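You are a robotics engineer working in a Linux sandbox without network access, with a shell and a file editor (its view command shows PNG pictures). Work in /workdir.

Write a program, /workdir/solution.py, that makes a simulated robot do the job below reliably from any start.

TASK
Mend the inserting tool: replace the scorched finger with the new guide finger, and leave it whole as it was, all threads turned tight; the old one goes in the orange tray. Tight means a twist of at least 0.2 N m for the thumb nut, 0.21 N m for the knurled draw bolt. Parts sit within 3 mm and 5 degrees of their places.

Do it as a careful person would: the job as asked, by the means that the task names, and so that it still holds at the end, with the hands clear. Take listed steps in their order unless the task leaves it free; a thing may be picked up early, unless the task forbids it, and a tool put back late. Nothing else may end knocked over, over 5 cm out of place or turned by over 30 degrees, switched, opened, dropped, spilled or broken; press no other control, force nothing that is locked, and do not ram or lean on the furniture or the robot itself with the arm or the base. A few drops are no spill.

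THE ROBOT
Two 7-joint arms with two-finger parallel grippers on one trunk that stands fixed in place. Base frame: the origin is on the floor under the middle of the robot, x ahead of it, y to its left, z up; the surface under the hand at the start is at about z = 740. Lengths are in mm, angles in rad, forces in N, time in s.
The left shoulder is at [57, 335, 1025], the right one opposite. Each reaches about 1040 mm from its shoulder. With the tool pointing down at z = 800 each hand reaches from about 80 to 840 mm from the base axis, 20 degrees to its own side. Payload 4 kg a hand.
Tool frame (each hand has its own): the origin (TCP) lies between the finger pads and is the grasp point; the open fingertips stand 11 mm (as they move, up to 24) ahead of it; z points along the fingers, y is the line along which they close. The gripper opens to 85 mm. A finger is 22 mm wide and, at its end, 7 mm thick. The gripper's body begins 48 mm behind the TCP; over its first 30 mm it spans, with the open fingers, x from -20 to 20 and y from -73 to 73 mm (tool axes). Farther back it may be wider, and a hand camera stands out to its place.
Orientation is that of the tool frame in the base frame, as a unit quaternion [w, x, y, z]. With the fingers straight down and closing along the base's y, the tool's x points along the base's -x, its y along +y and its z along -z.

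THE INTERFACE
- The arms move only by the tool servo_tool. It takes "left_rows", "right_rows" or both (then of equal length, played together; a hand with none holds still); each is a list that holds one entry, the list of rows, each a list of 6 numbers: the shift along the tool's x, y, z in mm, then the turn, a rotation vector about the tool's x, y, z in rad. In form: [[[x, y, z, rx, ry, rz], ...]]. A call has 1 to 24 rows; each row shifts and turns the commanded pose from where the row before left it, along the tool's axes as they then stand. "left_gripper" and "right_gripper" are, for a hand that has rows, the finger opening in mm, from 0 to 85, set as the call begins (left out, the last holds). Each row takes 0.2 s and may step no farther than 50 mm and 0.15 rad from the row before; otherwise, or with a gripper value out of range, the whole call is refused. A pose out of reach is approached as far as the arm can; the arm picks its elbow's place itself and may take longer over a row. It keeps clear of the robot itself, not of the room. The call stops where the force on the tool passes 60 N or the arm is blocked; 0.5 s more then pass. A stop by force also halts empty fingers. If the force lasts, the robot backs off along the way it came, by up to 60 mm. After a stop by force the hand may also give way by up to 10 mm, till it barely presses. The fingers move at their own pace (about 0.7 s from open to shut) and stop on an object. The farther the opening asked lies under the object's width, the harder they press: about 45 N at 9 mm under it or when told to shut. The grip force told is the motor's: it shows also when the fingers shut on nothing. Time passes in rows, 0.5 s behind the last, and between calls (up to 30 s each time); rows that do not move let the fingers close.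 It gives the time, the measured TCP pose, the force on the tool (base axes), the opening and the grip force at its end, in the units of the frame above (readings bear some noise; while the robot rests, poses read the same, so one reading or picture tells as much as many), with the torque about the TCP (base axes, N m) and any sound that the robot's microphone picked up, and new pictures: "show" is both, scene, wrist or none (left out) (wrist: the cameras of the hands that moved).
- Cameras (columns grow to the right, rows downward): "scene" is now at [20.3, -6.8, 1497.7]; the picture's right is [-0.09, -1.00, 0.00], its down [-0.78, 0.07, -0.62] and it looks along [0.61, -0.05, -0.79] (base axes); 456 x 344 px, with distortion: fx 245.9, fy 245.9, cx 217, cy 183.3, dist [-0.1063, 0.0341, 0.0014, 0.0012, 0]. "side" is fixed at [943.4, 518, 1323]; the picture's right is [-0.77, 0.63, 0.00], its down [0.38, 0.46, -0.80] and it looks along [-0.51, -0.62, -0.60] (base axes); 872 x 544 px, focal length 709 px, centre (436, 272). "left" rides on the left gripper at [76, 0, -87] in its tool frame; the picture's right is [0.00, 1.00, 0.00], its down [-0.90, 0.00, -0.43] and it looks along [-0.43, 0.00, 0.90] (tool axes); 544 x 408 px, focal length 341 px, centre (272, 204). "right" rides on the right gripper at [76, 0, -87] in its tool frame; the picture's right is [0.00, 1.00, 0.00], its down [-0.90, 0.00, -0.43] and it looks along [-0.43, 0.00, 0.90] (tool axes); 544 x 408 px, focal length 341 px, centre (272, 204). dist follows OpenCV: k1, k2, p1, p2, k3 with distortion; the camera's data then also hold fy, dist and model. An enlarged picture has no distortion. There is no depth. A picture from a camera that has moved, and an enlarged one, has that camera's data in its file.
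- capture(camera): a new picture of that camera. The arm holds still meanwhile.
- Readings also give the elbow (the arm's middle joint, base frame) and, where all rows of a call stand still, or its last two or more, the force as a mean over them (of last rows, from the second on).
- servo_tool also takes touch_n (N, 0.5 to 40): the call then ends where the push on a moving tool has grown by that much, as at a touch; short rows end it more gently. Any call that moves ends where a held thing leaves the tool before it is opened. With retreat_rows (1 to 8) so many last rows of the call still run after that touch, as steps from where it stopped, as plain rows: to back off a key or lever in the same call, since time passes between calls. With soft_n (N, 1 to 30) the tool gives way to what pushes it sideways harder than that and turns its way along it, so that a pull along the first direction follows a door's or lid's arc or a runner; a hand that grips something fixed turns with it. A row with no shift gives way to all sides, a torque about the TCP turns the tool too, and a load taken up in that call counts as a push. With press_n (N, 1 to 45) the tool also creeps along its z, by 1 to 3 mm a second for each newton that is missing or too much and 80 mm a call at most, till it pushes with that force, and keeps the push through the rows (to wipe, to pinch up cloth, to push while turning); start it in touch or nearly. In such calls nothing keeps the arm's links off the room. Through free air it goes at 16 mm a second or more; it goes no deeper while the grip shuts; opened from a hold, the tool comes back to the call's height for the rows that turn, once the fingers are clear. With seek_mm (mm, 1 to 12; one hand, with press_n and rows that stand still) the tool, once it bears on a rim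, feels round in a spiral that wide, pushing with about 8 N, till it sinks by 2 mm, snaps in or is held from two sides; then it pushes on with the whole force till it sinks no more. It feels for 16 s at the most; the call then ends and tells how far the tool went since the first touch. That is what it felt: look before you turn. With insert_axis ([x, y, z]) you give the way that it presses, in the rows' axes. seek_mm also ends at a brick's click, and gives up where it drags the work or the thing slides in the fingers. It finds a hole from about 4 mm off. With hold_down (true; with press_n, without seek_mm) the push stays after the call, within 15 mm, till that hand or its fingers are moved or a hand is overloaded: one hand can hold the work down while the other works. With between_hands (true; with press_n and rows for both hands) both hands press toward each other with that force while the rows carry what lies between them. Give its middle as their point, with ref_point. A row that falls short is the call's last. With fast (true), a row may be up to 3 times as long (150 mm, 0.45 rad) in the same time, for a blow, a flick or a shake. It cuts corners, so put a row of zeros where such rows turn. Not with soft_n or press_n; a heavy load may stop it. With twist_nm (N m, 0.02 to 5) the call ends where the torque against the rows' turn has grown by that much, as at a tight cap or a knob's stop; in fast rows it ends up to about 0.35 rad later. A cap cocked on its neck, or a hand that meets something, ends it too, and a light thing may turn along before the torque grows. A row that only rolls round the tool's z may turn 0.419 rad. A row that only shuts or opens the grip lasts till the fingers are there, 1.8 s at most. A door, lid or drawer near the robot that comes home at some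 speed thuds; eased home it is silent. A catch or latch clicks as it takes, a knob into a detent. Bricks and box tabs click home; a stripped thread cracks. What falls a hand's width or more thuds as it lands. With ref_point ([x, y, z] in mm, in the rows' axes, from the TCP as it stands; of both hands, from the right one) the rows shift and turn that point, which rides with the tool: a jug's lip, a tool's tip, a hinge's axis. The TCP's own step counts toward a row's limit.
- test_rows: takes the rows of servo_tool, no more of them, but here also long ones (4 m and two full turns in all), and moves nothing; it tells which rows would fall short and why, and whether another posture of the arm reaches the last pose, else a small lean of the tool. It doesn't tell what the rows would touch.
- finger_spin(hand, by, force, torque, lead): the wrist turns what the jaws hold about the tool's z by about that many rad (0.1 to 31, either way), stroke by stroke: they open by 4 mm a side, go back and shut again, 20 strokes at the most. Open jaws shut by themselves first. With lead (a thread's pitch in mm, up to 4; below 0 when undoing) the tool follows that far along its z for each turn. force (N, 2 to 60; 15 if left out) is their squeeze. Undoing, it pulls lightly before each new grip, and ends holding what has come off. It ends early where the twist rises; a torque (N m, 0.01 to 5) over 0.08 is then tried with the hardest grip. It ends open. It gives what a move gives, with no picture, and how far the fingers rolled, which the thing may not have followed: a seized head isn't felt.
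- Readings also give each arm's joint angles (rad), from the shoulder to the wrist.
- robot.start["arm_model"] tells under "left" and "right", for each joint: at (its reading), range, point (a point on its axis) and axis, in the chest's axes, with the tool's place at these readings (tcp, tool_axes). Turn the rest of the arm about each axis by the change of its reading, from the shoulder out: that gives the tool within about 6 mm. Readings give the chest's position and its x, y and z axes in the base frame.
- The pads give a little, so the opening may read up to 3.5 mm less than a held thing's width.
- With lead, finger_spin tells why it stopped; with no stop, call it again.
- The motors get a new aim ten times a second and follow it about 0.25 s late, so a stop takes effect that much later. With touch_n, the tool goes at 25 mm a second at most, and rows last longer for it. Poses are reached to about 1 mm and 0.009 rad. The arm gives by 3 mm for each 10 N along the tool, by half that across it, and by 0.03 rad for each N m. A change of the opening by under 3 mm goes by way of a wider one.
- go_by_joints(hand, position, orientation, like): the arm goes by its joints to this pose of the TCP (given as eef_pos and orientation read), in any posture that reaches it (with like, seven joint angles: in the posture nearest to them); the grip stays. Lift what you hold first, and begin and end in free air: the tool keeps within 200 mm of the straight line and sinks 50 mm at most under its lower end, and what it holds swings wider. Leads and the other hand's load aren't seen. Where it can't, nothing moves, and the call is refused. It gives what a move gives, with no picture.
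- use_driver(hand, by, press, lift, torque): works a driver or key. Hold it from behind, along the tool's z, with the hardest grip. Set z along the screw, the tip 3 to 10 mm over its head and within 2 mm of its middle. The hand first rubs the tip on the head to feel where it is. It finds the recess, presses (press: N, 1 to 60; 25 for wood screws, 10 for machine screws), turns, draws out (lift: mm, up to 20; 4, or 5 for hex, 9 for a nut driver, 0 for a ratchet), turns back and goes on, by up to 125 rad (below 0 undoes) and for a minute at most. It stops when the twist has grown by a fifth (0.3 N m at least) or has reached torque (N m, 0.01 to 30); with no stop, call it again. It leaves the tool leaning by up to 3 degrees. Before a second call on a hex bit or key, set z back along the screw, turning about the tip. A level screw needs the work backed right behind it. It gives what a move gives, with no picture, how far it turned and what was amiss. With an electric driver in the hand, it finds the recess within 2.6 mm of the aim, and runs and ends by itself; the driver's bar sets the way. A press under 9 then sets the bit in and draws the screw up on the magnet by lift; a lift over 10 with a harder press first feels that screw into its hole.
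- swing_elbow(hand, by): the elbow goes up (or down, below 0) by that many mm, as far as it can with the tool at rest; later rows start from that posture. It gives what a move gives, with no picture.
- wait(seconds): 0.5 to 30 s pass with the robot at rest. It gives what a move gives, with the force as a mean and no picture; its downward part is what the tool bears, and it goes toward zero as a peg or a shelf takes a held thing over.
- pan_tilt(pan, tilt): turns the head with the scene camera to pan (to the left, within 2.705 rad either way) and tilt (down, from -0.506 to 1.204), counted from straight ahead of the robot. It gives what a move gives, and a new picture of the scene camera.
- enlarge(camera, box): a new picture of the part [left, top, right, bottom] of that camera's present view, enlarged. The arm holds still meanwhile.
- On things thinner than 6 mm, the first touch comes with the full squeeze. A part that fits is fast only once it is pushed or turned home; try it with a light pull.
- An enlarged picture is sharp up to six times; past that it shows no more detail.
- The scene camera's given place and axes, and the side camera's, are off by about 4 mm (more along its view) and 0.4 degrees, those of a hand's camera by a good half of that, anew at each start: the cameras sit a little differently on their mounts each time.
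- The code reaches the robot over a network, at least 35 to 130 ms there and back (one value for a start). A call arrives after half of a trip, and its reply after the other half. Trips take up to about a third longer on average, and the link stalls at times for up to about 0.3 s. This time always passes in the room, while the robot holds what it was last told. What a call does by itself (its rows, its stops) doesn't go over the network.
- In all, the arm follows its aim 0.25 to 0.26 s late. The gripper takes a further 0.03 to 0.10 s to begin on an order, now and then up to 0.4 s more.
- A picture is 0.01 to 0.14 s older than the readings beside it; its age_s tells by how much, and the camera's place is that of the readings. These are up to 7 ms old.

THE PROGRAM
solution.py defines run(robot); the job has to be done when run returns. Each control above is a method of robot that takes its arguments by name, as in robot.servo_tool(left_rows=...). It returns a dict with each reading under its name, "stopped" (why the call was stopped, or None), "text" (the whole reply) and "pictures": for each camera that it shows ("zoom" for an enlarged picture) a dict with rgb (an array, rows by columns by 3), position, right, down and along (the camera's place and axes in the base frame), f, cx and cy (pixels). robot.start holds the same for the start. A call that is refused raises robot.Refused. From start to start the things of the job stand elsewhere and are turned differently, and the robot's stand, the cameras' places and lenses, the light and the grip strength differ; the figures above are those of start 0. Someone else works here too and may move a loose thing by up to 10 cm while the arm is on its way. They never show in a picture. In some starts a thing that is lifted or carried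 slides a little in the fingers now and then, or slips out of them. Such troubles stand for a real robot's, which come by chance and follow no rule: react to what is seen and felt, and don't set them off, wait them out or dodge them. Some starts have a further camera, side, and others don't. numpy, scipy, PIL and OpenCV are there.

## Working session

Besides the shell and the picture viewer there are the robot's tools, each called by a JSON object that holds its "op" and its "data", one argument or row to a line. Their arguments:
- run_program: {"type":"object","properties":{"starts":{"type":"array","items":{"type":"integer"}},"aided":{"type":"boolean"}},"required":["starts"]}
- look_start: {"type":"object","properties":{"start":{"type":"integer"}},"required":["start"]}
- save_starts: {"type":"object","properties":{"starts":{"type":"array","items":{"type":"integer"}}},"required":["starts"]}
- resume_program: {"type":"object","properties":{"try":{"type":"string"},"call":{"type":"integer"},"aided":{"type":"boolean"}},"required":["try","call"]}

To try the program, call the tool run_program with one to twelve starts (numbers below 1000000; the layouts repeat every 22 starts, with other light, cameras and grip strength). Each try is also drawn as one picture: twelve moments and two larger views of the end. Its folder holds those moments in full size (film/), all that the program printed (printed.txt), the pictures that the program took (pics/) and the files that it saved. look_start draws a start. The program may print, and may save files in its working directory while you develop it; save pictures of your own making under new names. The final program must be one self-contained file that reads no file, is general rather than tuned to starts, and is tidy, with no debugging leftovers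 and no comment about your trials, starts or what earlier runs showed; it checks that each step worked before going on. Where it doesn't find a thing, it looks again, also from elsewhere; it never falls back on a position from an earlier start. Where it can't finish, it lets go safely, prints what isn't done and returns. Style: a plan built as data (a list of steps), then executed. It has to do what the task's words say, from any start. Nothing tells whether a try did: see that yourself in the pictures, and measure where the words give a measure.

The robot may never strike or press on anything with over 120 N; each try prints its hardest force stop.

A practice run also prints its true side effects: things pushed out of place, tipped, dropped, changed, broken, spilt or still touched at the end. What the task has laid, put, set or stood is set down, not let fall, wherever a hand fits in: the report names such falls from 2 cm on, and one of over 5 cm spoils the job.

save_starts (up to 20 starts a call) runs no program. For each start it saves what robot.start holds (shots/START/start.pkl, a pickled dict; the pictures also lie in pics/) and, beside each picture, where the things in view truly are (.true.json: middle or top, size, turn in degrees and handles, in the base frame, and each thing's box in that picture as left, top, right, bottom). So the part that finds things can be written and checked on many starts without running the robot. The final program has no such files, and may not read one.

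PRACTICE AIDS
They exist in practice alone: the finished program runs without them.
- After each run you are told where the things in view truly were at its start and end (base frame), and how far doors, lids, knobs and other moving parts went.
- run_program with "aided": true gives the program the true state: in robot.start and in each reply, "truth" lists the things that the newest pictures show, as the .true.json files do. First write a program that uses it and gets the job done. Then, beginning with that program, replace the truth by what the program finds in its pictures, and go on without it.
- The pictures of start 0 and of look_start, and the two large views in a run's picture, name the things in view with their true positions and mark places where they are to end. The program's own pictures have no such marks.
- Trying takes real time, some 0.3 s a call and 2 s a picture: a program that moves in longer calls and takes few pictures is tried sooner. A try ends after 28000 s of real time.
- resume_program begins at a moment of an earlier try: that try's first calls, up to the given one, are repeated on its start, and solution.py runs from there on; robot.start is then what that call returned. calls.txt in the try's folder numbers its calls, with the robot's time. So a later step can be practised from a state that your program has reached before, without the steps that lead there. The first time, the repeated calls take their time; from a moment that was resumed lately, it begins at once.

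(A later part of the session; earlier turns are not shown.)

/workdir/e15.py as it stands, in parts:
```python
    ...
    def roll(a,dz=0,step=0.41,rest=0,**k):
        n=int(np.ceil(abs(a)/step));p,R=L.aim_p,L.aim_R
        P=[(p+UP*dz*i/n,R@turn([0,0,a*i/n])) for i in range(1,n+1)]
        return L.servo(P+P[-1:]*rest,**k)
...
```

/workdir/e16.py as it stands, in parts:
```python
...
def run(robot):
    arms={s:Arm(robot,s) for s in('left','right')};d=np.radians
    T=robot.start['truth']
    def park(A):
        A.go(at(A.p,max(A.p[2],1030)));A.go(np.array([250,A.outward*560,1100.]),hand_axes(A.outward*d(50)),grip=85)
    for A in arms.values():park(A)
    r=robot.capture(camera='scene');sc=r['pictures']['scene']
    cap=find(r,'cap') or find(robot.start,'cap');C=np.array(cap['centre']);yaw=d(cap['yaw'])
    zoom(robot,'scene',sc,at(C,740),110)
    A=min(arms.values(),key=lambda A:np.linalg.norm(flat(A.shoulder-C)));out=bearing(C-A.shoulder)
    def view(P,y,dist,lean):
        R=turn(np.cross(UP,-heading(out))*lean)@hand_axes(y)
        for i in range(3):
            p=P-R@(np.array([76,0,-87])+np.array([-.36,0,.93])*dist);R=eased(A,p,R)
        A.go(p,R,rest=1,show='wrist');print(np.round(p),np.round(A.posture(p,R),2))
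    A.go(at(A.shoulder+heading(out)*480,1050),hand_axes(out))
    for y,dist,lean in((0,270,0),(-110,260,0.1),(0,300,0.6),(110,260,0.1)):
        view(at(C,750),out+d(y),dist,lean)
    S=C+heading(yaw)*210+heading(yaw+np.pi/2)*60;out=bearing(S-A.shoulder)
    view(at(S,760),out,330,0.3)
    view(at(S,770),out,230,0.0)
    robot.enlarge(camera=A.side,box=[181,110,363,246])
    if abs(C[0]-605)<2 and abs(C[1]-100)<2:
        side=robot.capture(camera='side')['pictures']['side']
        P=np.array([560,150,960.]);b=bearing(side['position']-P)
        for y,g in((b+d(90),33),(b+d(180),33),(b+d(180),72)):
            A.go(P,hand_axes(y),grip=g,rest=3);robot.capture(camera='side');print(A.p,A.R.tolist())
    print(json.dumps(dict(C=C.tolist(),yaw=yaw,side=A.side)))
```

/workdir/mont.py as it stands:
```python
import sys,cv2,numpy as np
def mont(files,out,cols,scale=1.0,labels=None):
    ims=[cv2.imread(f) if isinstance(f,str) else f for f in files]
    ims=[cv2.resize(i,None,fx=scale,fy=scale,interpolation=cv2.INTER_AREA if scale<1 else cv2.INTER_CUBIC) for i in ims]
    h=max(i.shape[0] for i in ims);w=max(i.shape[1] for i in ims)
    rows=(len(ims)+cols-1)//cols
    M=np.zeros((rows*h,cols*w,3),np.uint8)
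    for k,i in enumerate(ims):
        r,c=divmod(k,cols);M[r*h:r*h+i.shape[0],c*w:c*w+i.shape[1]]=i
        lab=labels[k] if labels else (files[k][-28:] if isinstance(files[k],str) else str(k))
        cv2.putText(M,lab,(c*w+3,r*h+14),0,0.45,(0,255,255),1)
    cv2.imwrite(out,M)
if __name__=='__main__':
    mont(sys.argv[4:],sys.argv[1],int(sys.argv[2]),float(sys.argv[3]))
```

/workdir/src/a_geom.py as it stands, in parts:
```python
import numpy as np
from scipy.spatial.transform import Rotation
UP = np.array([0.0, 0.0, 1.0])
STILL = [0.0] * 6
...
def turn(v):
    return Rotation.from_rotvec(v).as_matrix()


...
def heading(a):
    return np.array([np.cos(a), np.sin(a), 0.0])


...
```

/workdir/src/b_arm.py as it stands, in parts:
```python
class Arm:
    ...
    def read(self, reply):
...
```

View /workdir/v/a.png

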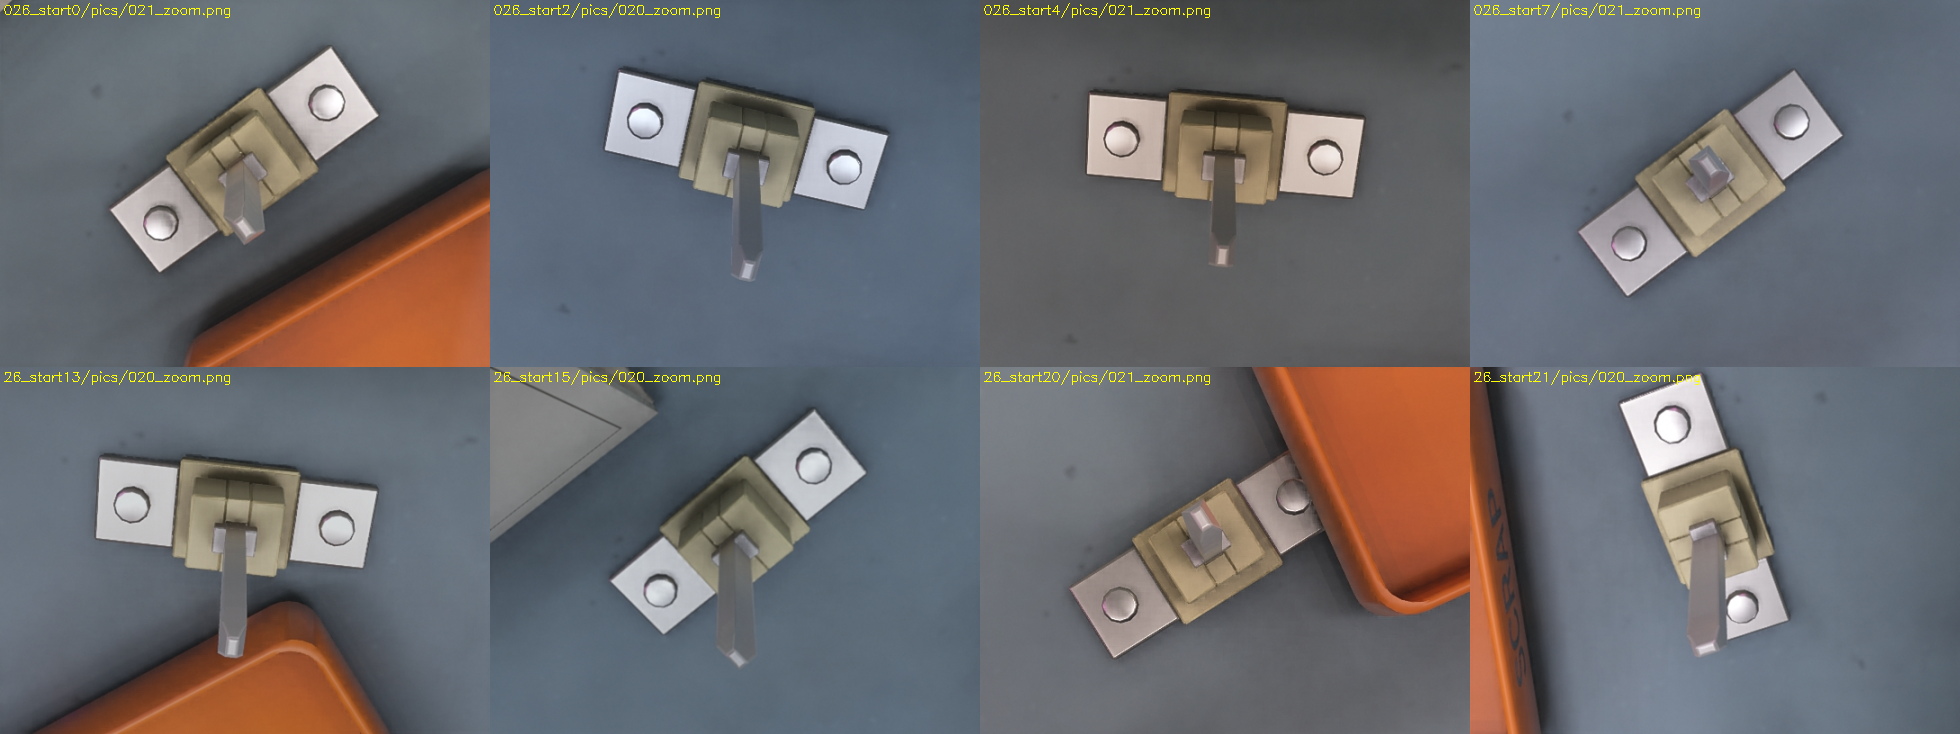

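```bash
cd /workdir; cat > src/c_see.py <<'E'
def disc(r, z, x=0.0, y=0.0):
    a = np.linspace(0, 2 * np.pi, 48 if r > 20 else 24, endpoint=False)
    return np.c_[x + r * np.cos(a), y + r * np.sin(a), np.full(len(a), float(z))]


def drum(r, z0, z1, x=0.0, y=0.0, bevel=0.0):
    return np.r_[disc(r, z0, x, y), disc(r, z1 - bevel, x, y), disc(r - bevel, z1, x, y)]


def block(dx, dy, z0, z1, x=0.0, corner=0.0):
    rim = [(x + sx * (dx / 2 - corner + corner * np.cos(a)), sy * (dy / 2 - corner + corner * np.sin(a)))
           for sx in (-1, 1) for sy in (-1, 1) for a in np.linspace(0, np.pi / 2, 4)]
    return np.array([(u, v, z) for u, v in rim for z in (z0, z1)])


class View:
    """A picture with its camera. A shape is a list of convex point sets, the farthest first."""

    def __init__(self, picture, mount=STILL):
        self.f = np.array([picture["f"], picture.get("fy", picture["f"])])
        self.centre = np.array([picture["cx"], picture["cy"]]) - 0.5
        rgb = np.asarray(picture["rgb"], np.float32) / 255
        if picture.get("dist") is not None:
            K = np.r_[np.c_[np.diag(self.f), self.centre], [UP]]
            rgb = cv2.undistort(rgb, K, np.array(picture["dist"], float))
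        self.rgb = cv2.GaussianBlur(rgb, (0, 0), 0.7)
        self.lab = cv2.cvtColor(self.rgb, cv2.COLOR_RGB2Lab)
        self.size = np.array(rgb.shape[1::-1])
        self.given = np.array(picture["position"]), np.c_[picture["right"], picture["down"], picture["along"]]
        self.remount(mount)

    def remount(self, mount):
        """Correct the given camera pose by a shift and a turn in the camera's own axes."""
        origin, axes = self.given
        self.origin, self.axes = origin + axes @ mount[:3], axes @ turn(mount[3:])

    def pixel(self, points):
        local = (np.asarray(points, float) - self.origin) @ self.axes
        return self.centre + self.f * local[..., :2] / np.maximum(local[..., 2:], 1.0)

    def ground(self, pixels, z):
        pixels = np.asarray(pixels, float)
        rays = np.concatenate([(pixels - self.centre) / self.f, np.ones_like(pixels[..., :1])], -1) @ self.axes.T
        return self.origin + rays * (z - self.origin[2]) / np.minimum(rays[..., 2:], -1e-3)

    def shows(self, pixels, margin=0):
        return np.all((pixels >= margin) & (pixels <= self.size - 1 - margin), -1)

    def sample(self, image, pixels):
        return cv2.remap(image, np.atleast_3d(pixels).astype(np.float32), None, cv2.INTER_LINEAR)

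    def hulls(self, shape, p, Q):
        for piece in shape:
            pixels = self.pixel(piece @ Q.T + p)
            order = cv2.convexHull(pixels.astype(np.float32), returnPoints=False)[:, 0]
            yield piece[order], pixels[order]

    def outline(self, shape, p, Q, used=None):
        """Points (in the shape's axes) along the visible outlines, with their outward normals."""
        points, normals, cover = [], [], np.zeros(self.size[::-1], np.uint8)
        for i, (corners, pixels) in reversed(list(enumerate(self.hulls(shape, p, Q)))):
            if used is None or i in used:
                sides = np.roll(pixels, -1, 0) - pixels
                lengths = np.linalg.norm(sides, axis=1) + 1e-9
                ends = np.cumsum(lengths)
                s = np.linspace(0, ends[-1], int(np.clip(ends[-1] / 3, 10, 140)), endpoint=False)
                k = np.searchsorted(ends, s, side="right")
                t = (1 - (ends[k] - s) / lengths[k])[:, None]
                spots = pixels[k] + t * sides[k]
                seen = self.shows(spots, 4)
                seen[seen] = cover[tuple(spots[seen].round().astype(int).T[::-1])] == 0
                points.append(((1 - t) * corners[k] + t * np.roll(corners, -1, 0)[k])[seen])
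                normals.append((sides[k, ::-1] * [1, -1] / lengths[k, None])[seen])
            polygon = np.clip(pixels, -2000, 2000).round().astype(np.int32)
            cv2.fillConvexPoly(cover, polygon, 1)
            cv2.polylines(cover, [polygon], True, 1, 4)
        return np.concatenate(points), np.concatenate(normals)

    def edges(self, spots, normals, reach):
        """The strongest colour edge within reach along each normal: its offset and a weight."""
        steps = np.arange(-reach - 1.5, reach + 1.6, 0.5)
        across = normals[:, None, ::-1] * [1, -1]
        line = spots[:, None] + steps[:, None] * normals[:, None]
        colours = sum(self.sample(self.lab, line + k * across) for k in (-1, 0, 1)) * [0.2, 0.33, 0.33]
        slope = np.linalg.norm(colours[:, 4:] - colours[:, :-4], axis=2)
        steps, rows = steps[2:-2], np.arange(len(spots))
        k = 1 + np.argmax((slope * (1 - 0.4 * (steps / (reach + 0.5)) ** 2))[:, 1:-1], 1)
        a, b, c = slope[rows, k - 1], slope[rows, k], slope[rows, k + 1]
        peak = (b >= a) & (b >= c)
        shift = np.where(peak, 0.25 * (a - c) / np.minimum(a - 2 * b + c, -1e-6), 0)
        return steps[k] + shift, peak * np.clip((b - 1.2) / 4, 0, 1)


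def fit_edges(views, shape, pose_of, guess, spread, used=None, reaches=(7, 4, 2.5, 2, 2)):
    """Adjust the values behind pose_of until the shape's outlines lie on the pictures' edges.

    Returns the values and the share of the outline that is borne out."""
    guess, spread = np.array(guess, float), np.array(spread, float)
    values = guess.copy()
    for reach in reaches:
        p, Q = pose_of(values)
        marks = []
        for view in views:
            points, normals = view.outline(shape, p, Q, used)
            if len(points) < 8:
                return values, 0.0
            spots = view.pixel(points @ Q.T + p)
            offset, weight = view.edges(spots, normals, reach)
            marks.append((view, points, normals, spots + normals * offset[:, None], weight))

        def misses(values):
            p, Q = pose_of(values)
            return np.concatenate([np.sum((view.pixel(points @ Q.T + p) - edge) * normals, 1)
                                   for view, points, normals, edge, _ in marks])

        weight = np.concatenate([mark[-1] for mark in marks])
        miss = misses(values)
        slopes = np.array([(misses(values + 0.01 * step) - miss) / 0.01 for step in np.diag(spread)]).T
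        step, drift = np.zeros(len(values)), (values - guess) / spread
        for scale in np.geomspace(reach, reach / 4, 6):
            w = weight / (1 + ((miss + slopes @ step) / scale) ** 2) ** 2
            step = -np.linalg.solve(slopes.T @ (w[:, None] * slopes) + np.eye(len(step)), slopes.T @ (w * miss) + drift)
        values = values + step * spread
    return values, float(np.mean(weight * (np.abs(misses(values)) < 1.2)))


E
sed -i 's/^import numpy as np$/import cv2\nimport numpy as np/' src/a_geom.py
cat > vlib.py <<'E'
import json,glob,sys,os
exec(open('/workdir/src/a_geom.py').read());exec(open('/workdir/src/c_see.py').read())
from mont import mont
np.set_printoptions(precision=2,suppress=True,linewidth=200)
def load(f):
    d=json.load(open(f[:-4]+'.json'));d['rgb']=cv2.imread(f)[:,:,::-1].copy()
    for k in('position','right','down','along'):d[k]=np.array(d[k])
    return d
def draw(v,items,scale=2,crop=None):
    im=cv2.resize((v.rgb[:,:,::-1]*255).astype(np.uint8),None,fx=scale,fy=scale,interpolation=cv2.INTER_CUBIC)
    allp=[]
    for shape,p,Q,used in items:
        pts,n=v.outline(shape,p,Q,used);px=(v.pixel(pts@Q.T+p)+0.5)*scale-0.5;allp.append(px)
        for q in px: im[int(round(q[1])),int(round(q[0]))]=(0,255,0)
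    if crop and len(np.concatenate(allp)):
        c=np.concatenate(allp);c=((c.min(0)+c.max(0))/2).astype(int)
        im=cv2.getRectSubPix(im,(crop,crop),(float(c[0]),float(c[1])))
    return im
def Rz(a):return turn(UP*a)
E
cat > g1.py <<'E'
from vlib import *
from scipy.optimize import least_squares
S=[0,2,4,7,13,15,20,21];D={}
for s in S:
    info=json.loads(open(f'runs/026_start{s}/printed.txt').read().strip().split('\n')[-1])
    fs=[x for x in sorted(glob.glob(f'runs/026_start{s}/pics/*_{info["side"]}.png')) if '/000_' not in x]
    D[s]=(info,[View(load(f)) for f in fs[:4]])
def tool(g):
    fr,fz,sR,sr,sz,nr,nR,cr,kr,hr=g
    P=[drum(fr,0,fz,bevel=1.0)]+[drum(sr,fz,sz,*(sR*heading(np.radians(30+60*k))[:2])) for k in range(6)]
    P+=[drum(38,fz,34),block(144,20,38,50,corner=10),drum(29.5,38,50)]
    for x in(-nR,nR):P+=[drum(nr,54,67,x),disc(hr,67,x)]
    P+=[drum(23,50,90),drum(cr,89,110,bevel=2),drum(kr,114,127,bevel=.7)]
    return P
used=[0,1,2,3,4,5,6,10,11,12,13,15,16]
g=np.array([84,10,70,5.3,13,13,62,28,14,3.])
X={}
def pose_fn(views):
    def f(x):
        for v in views:v.remount(x[4:])
        return np.array([x[0],x[1],x[2]]),Rz(x[3])
    return f
sp=[10,10,0.3,0.1,2,2,2,.005,.005,.005]
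for it in range(4):
    shape=tool(g);M=[]
    for s,(info,views) in D.items():
        x0=X.get(s,np.r_[info['C'][:2],740,info['yaw'],np.zeros(6)])
        x,q=fit_edges(views,shape,pose_fn(views),np.r_[x0[:2],740,x0[3],np.zeros(6)],sp,used,reaches=(8,6,4,2.5,2,2));X[s]=x
        if it==3:print(s,x[:2]-info['C'][:2],x[2].round(2),np.degrees(x[3]-info['yaw']).round(2),x[4:7],np.degrees(x[7:]),round(q,2))
    # shape step by numerical residuals
    rows=[];res=[]
    for s,(info,views) in D.items():
        p,Q=pose_fn(views)(X[s])
        for v in views:
            for i in used:
                pts,n=v.outline(shape,p,Q,[i])
                if len(pts)<3:continue
                px=v.pixel(pts@Q.T+p);off,w=v.edges(px,n,4 if it<2 else 2.5)
                idx=np.argmin(np.linalg.norm(pts[:,None]-shape[i][None],axis=2),1)
                J=[]
                for k in range(len(g)):
                    h=g.copy();h[k]+=.01;dP=(tool(h)[i]-shape[i])[idx]
                    J.append(np.sum((v.pixel((pts+dP)@Q.T+p)-px)*n,1)/.01)
                w=w/(1+(off/(3 if it<2 else 1))**2)
                rows.append(np.array(J).T*w[:,None]);res.append(off*w)
    A=np.concatenate(rows);b=np.concatenate(res);g=g+np.linalg.solve(A.T@A+np.eye(len(g)),A.T@b);print(g)
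ims=[]
for s in(0,21):
    info,views=D[s];p,Q=pose_fn(views)(X[s])
    ims+=[draw(v,[(tool(g),p,Q,used)],2,560) for v in views]
mont(ims,'v/a.png',4,1)
E
time python3 g1.py
```

```text
[84.4  13.79 69.86  5.36 16.72 12.49 62.15 28.05 13.62  3.  ]
[84.73 13.74 69.88  5.48 17.02 12.2  62.04 27.97 13.49  2.99]
[84.81 13.66 69.88  5.47 17.15 12.13 61.99 27.96 13.48  2.99]
0 [-0.31  1.15] 739.71 0.12 [-0.28 -0.02  3.23] [-0.12  0.26 -0.1 ] 0.82
2 [-0.68  0.4 ] 739.55 -0.07 [-1.9  -0.46  1.51] [ 0.2  -0.41 -0.1 ] 0.82
4 [-0.65  0.63] 740.01 0.02 [ 0.67  0.48 -0.49] [-0.29 -0.05 -0.11] 0.83
7 [-0.46  0.79] 739.69 -0.33 [0.28 1.13 2.31] [-0.04 -0.07  0.29] 0.82
13 [ 0.86 -0.26] 739.42 0.21 [3.02 0.57 2.98] [ 0.19  0.11 -0.01] 0.82
15 [0.29 0.79] 739.26 -0.07 [-0.85 -0.74 -2.56] [0.19 0.08 0.33] 0.81
20 [ 0.66 -0.69] 740.01 -0.03 [ 3.72 -0.2   0.64] [-0.17  0.24 -0.06] 0.84
21 [-0.82 -1.39] 738.99 -0.14 [ 1.28 -1.46 -0.33] [-0.09 -0.05  0.21] 0.83
[84.85 13.6  69.89  5.46 17.18 12.09 61.98 27.95 13.48  2.99]
real	0m20.793s
user	0m19.821s
sys	0m0.441s
```

View /workdir/v/a.png

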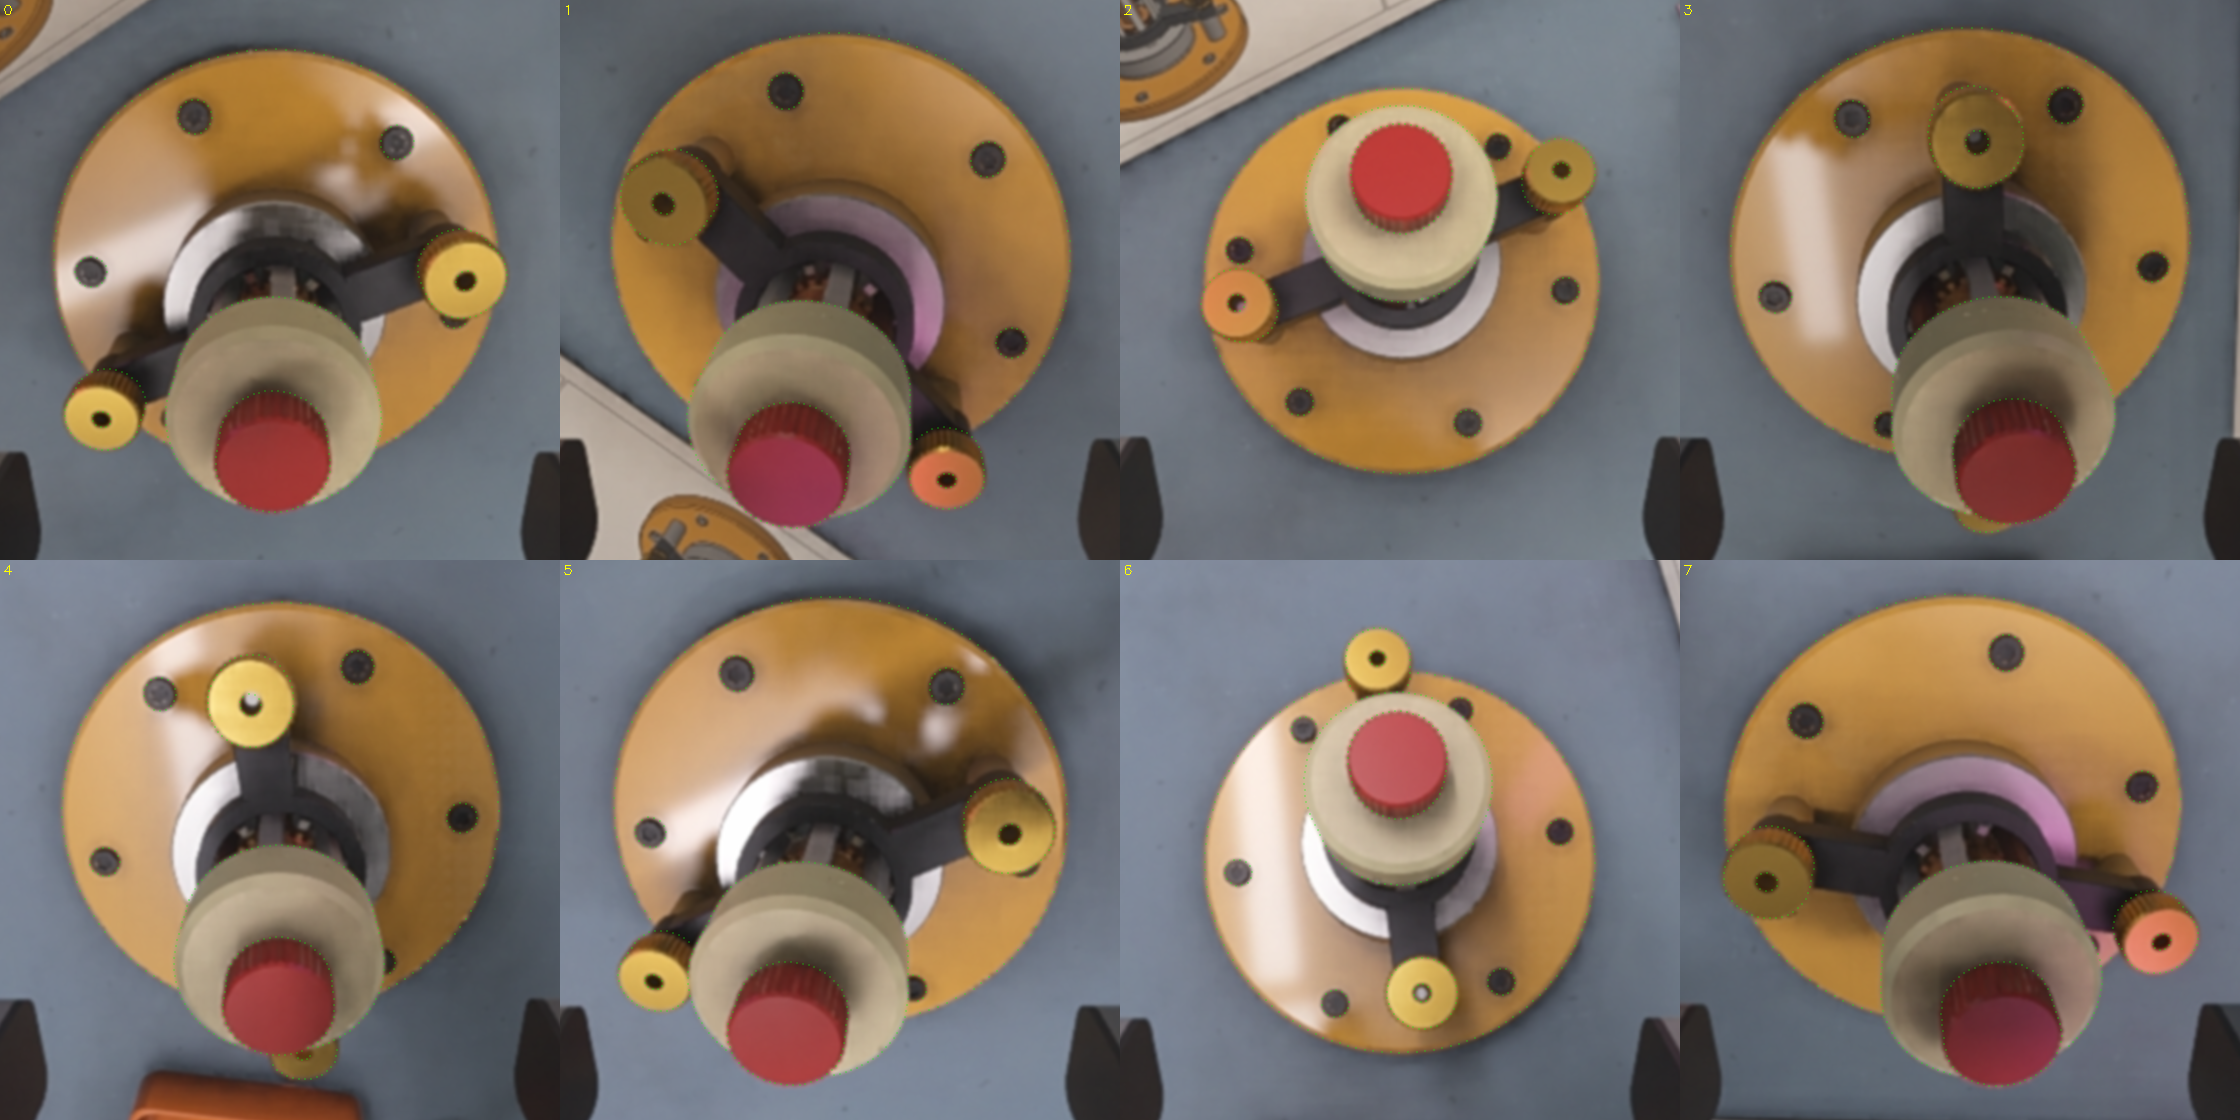

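```bash
cd /workdir && cat src/a_geom.py src/b_arm.py
```

```text
import cv2
import numpy as np
from scipy.spatial.transform import Rotation

UP = np.array([0.0, 0.0, 1.0])
STILL = [0.0] * 6


class Trouble(Exception):
    """A step did not do what it was meant to."""


def unit(v):
    return np.asarray(v, float) / np.linalg.norm(v)


def turn(v):
    return Rotation.from_rotvec(v).as_matrix()


def turn_of(R):
    return Rotation.from_matrix(R).as_rotvec()


def heading(a):
    return np.array([np.cos(a), np.sin(a), 0.0])


def bearing(v):
    return float(np.arctan2(v[1], v[0]))


def wrap(a, period=2 * np.pi):
    return (a + period / 2) % period - period / 2


def flat(v):
    return np.array([v[0], v[1], 0.0])


def at(p, z):
    return np.array([p[0], p[1], z], float)


def swing(a, b):
    """The smallest rotation that takes direction a to direction b, as a rotation vector."""
    n = np.cross(a, b)
    s = np.linalg.norm(n)
    return n * (np.arctan2(s, a @ b) / s) if s > 1e-9 else np.zeros(3)


def hand_axes(yaw, tilt=0.0):
    """Fingers down with the camera side towards yaw; a positive tilt leans the wrist that way."""
    x = heading(yaw)
    return np.c_[x, np.cross(-UP, x), -UP] @ turn([0.0, -tilt, 0.0])


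def pad_reach(opening):
    """How far the fingertips stand ahead of the TCP."""
    return np.sqrt(57.15 ** 2 - (opening / 2 - 5.5) ** 2) - 32.6


class Arm:
    """One arm: keeps track of its commanded pose and moves it to poses in the base frame."""

    def __init__(self, robot, side):
        self.robot, self.side = robot, side
        start = robot.start
        model = start["arm_model"][side]
        joints, axes = np.array(model["point"]), np.array(model["axis"])
        self.shoulder = np.array(start["chest position"]) + at(joints[0], joints[1][2])
        self.upper = np.linalg.norm(joints[3] - joints[1])
        self.fore = np.linalg.norm(joints[5] - joints[3])
        self.wrist = np.linalg.norm(np.array(model["tcp"]) - joints[5])
        self.roll_sign = np.sign(axes[6] @ np.array(model["tool_axes"][2]))
        self.outward = 1.0 if side == "left" else -1.0
        self.read(start)
        self.resync()

    def read(self, reply):
        get = lambda name: reply[f"{self.side}_{name}"]
        w, x, y, z = get("orientation")
        self.reply = reply
        self.p, self.R = np.array(get("eef_pos")), Rotation.from_quat([x, y, z, w]).as_matrix()
        self.force = np.array(reply.get(f"{self.side}_mean force", get("force")))
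        self.torque = np.array(get("wrist_torque"))
        self.opening, self.squeeze = get("opening"), get("grasp_force")
        self.joints, self.elbow = np.array(get("joint angles")), np.array(get("elbow"))
        return reply

    def resync(self):
        """Take the commanded pose from the measured one, less what the arm gives under load."""
        push = self.R.T @ self.force if np.linalg.norm(self.force) > 2 else np.zeros(3)
        self.aim_p, self.aim_R = self.p - self.R @ (push * [0.15, 0.15, 0.3]), self.R
        self.fixes = 1

    def posture(self, p, R, swivel=0.35):
        """Spare reach (mm), wrist bend and wrist roll (rad) at a pose, with the elbow up."""
        reach = p - self.wrist * R[:, 2] - self.shoulder
        d = np.linalg.norm(reach)
        u = reach / d
        spare = self.upper + self.fore - d
        along = min((d * d + self.upper ** 2 - self.fore ** 2) / (2 * d), self.upper)
        up = turn(-u * swivel * self.outward) @ unit(UP - u * u[2])
        fore = unit(reach - along * u - np.sqrt(self.upper ** 2 - along ** 2) * up)
        x, y, z = R.T @ fore
        return spare, np.arccos(np.clip(z, -1, 1)), np.arctan2(-y, x)

    def strain(self, p, R):
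        """How awkward a pose is: about 1 where it nears a limit of the arm, far more beyond."""
        spare, bend, roll = self.posture(p, R)
        near = lambda margin, scale: np.exp(np.clip(-margin / scale, -30, 30))
        return (near(spare - 8, 8) + near(330 - spare, 30) + near(1.9 - bend, 0.1)
                + near(bend - 0.4, 0.12) + near(2.6 - abs(roll), 0.25))

    def path(self, p, R, speed):
        """Poses from the commanded one to (p, R), rolling the way that keeps the wrist in range."""
        p0, R0 = self.aim_p, self.aim_R
        lean = swing(R0[:, 2], R[:, 2])
        roll = turn_of((turn(lean) @ R0).T @ R)[2]
        pose = lambda t, roll: (p0 + t * (p - p0), turn(t * lean) @ R0 @ turn([0, 0, t * roll]))

        def winding(roll):
            rolls = np.unwrap([self.posture(*pose(t, roll))[2] for t in np.linspace(0, 1, 13)])
            now = self.roll_sign * self.joints[6]
            return abs(rolls[-1] + 2 * np.pi * round((now - rolls[0]) / (2 * np.pi)))

        if abs(roll) > 0.3:
            roll = min((roll, roll - np.sign(roll) * 2 * np.pi), key=winding)
        n = max(np.linalg.norm(p - p0) / (0.2 * speed), np.hypot(np.linalg.norm(lean), roll) / 0.14, 1)
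        n = int(np.ceil(n))
        return [pose(i / n, roll) for i in range(1, n + 1)]

    def rows_to(self, poses):
        rows, (p0, R0) = [], (self.aim_p, self.aim_R)
        for p, R in poses:
            rows.append([float(v) for v in (*(R0.T @ (p - p0)), *turn_of(R0.T @ R))])
            p0, R0 = p, R
        return rows

    def servo(self, poses, grip=None, **options):
        """Play poses; returns True if the call was stopped or fell short before their end."""
        if grip is not None:
            options[f"{self.side}_gripper"] = float(np.clip(grip, 0, 85))
        for i in range(0, len(poses), 24):
            part = poses[i:i + 24]
            self.read(self.robot.servo_tool(**{f"{self.side}_rows": [self.rows_to(part)]}, **options))
            self.aim_p, self.aim_R = part[-1]
            cut = bool(self.reply["stopped"]) or "out of reach" in self.reply["text"]
            if cut or "press_n" in options or "soft_n" in options:
                self.resync()
            elif np.linalg.norm(self.force) < 2.5:
                self.fixes = min(self.fixes + 1, 5)
                self.aim_p = self.aim_p + (self.p - self.aim_p) / self.fixes
                self.aim_R = turn(turn_of(self.R @ self.aim_R.T) / self.fixes) @ self.aim_R
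            if cut:
                return True
        return False

    def move(self, p, R=None, speed=200, grip=None, rest=0, **options):
        R = self.aim_R if R is None else R
        p = np.asarray(p, float)
        return self.servo(self.path(p, R, speed) + [(p, R)] * rest, grip, **options)

    def go(self, p, R=None, **options):
        """A move through free air that has to arrive."""
        if self.move(p, R, **options) or np.linalg.norm(self.p - p) > 6:
            raise Trouble(f"the {self.side} hand did not get to {np.round(p)}: {self.reply['stopped']}")

    def settle(self, p, R=None, **options):
        """As go, then trims what is left of the error across the table."""
        R = self.aim_R if R is None else R
        self.go(p, R, rest=1, **options)
        for _ in range(2):
            error = flat(self.p - p)
            if np.abs(error).max() < 0.65:
                break
            self.aim_p = p + 0.7 * error
            self.go(p, R, rest=1)

    def grip(self, opening, **options):
        self.servo([(self.aim_p, self.aim_R)], opening, **options)

    def spin(self, **options):
        self.read(self.robot.finger_spin(hand=self.side, **options))
        self.resync()
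        return self.reply["stopped"] or ""
```

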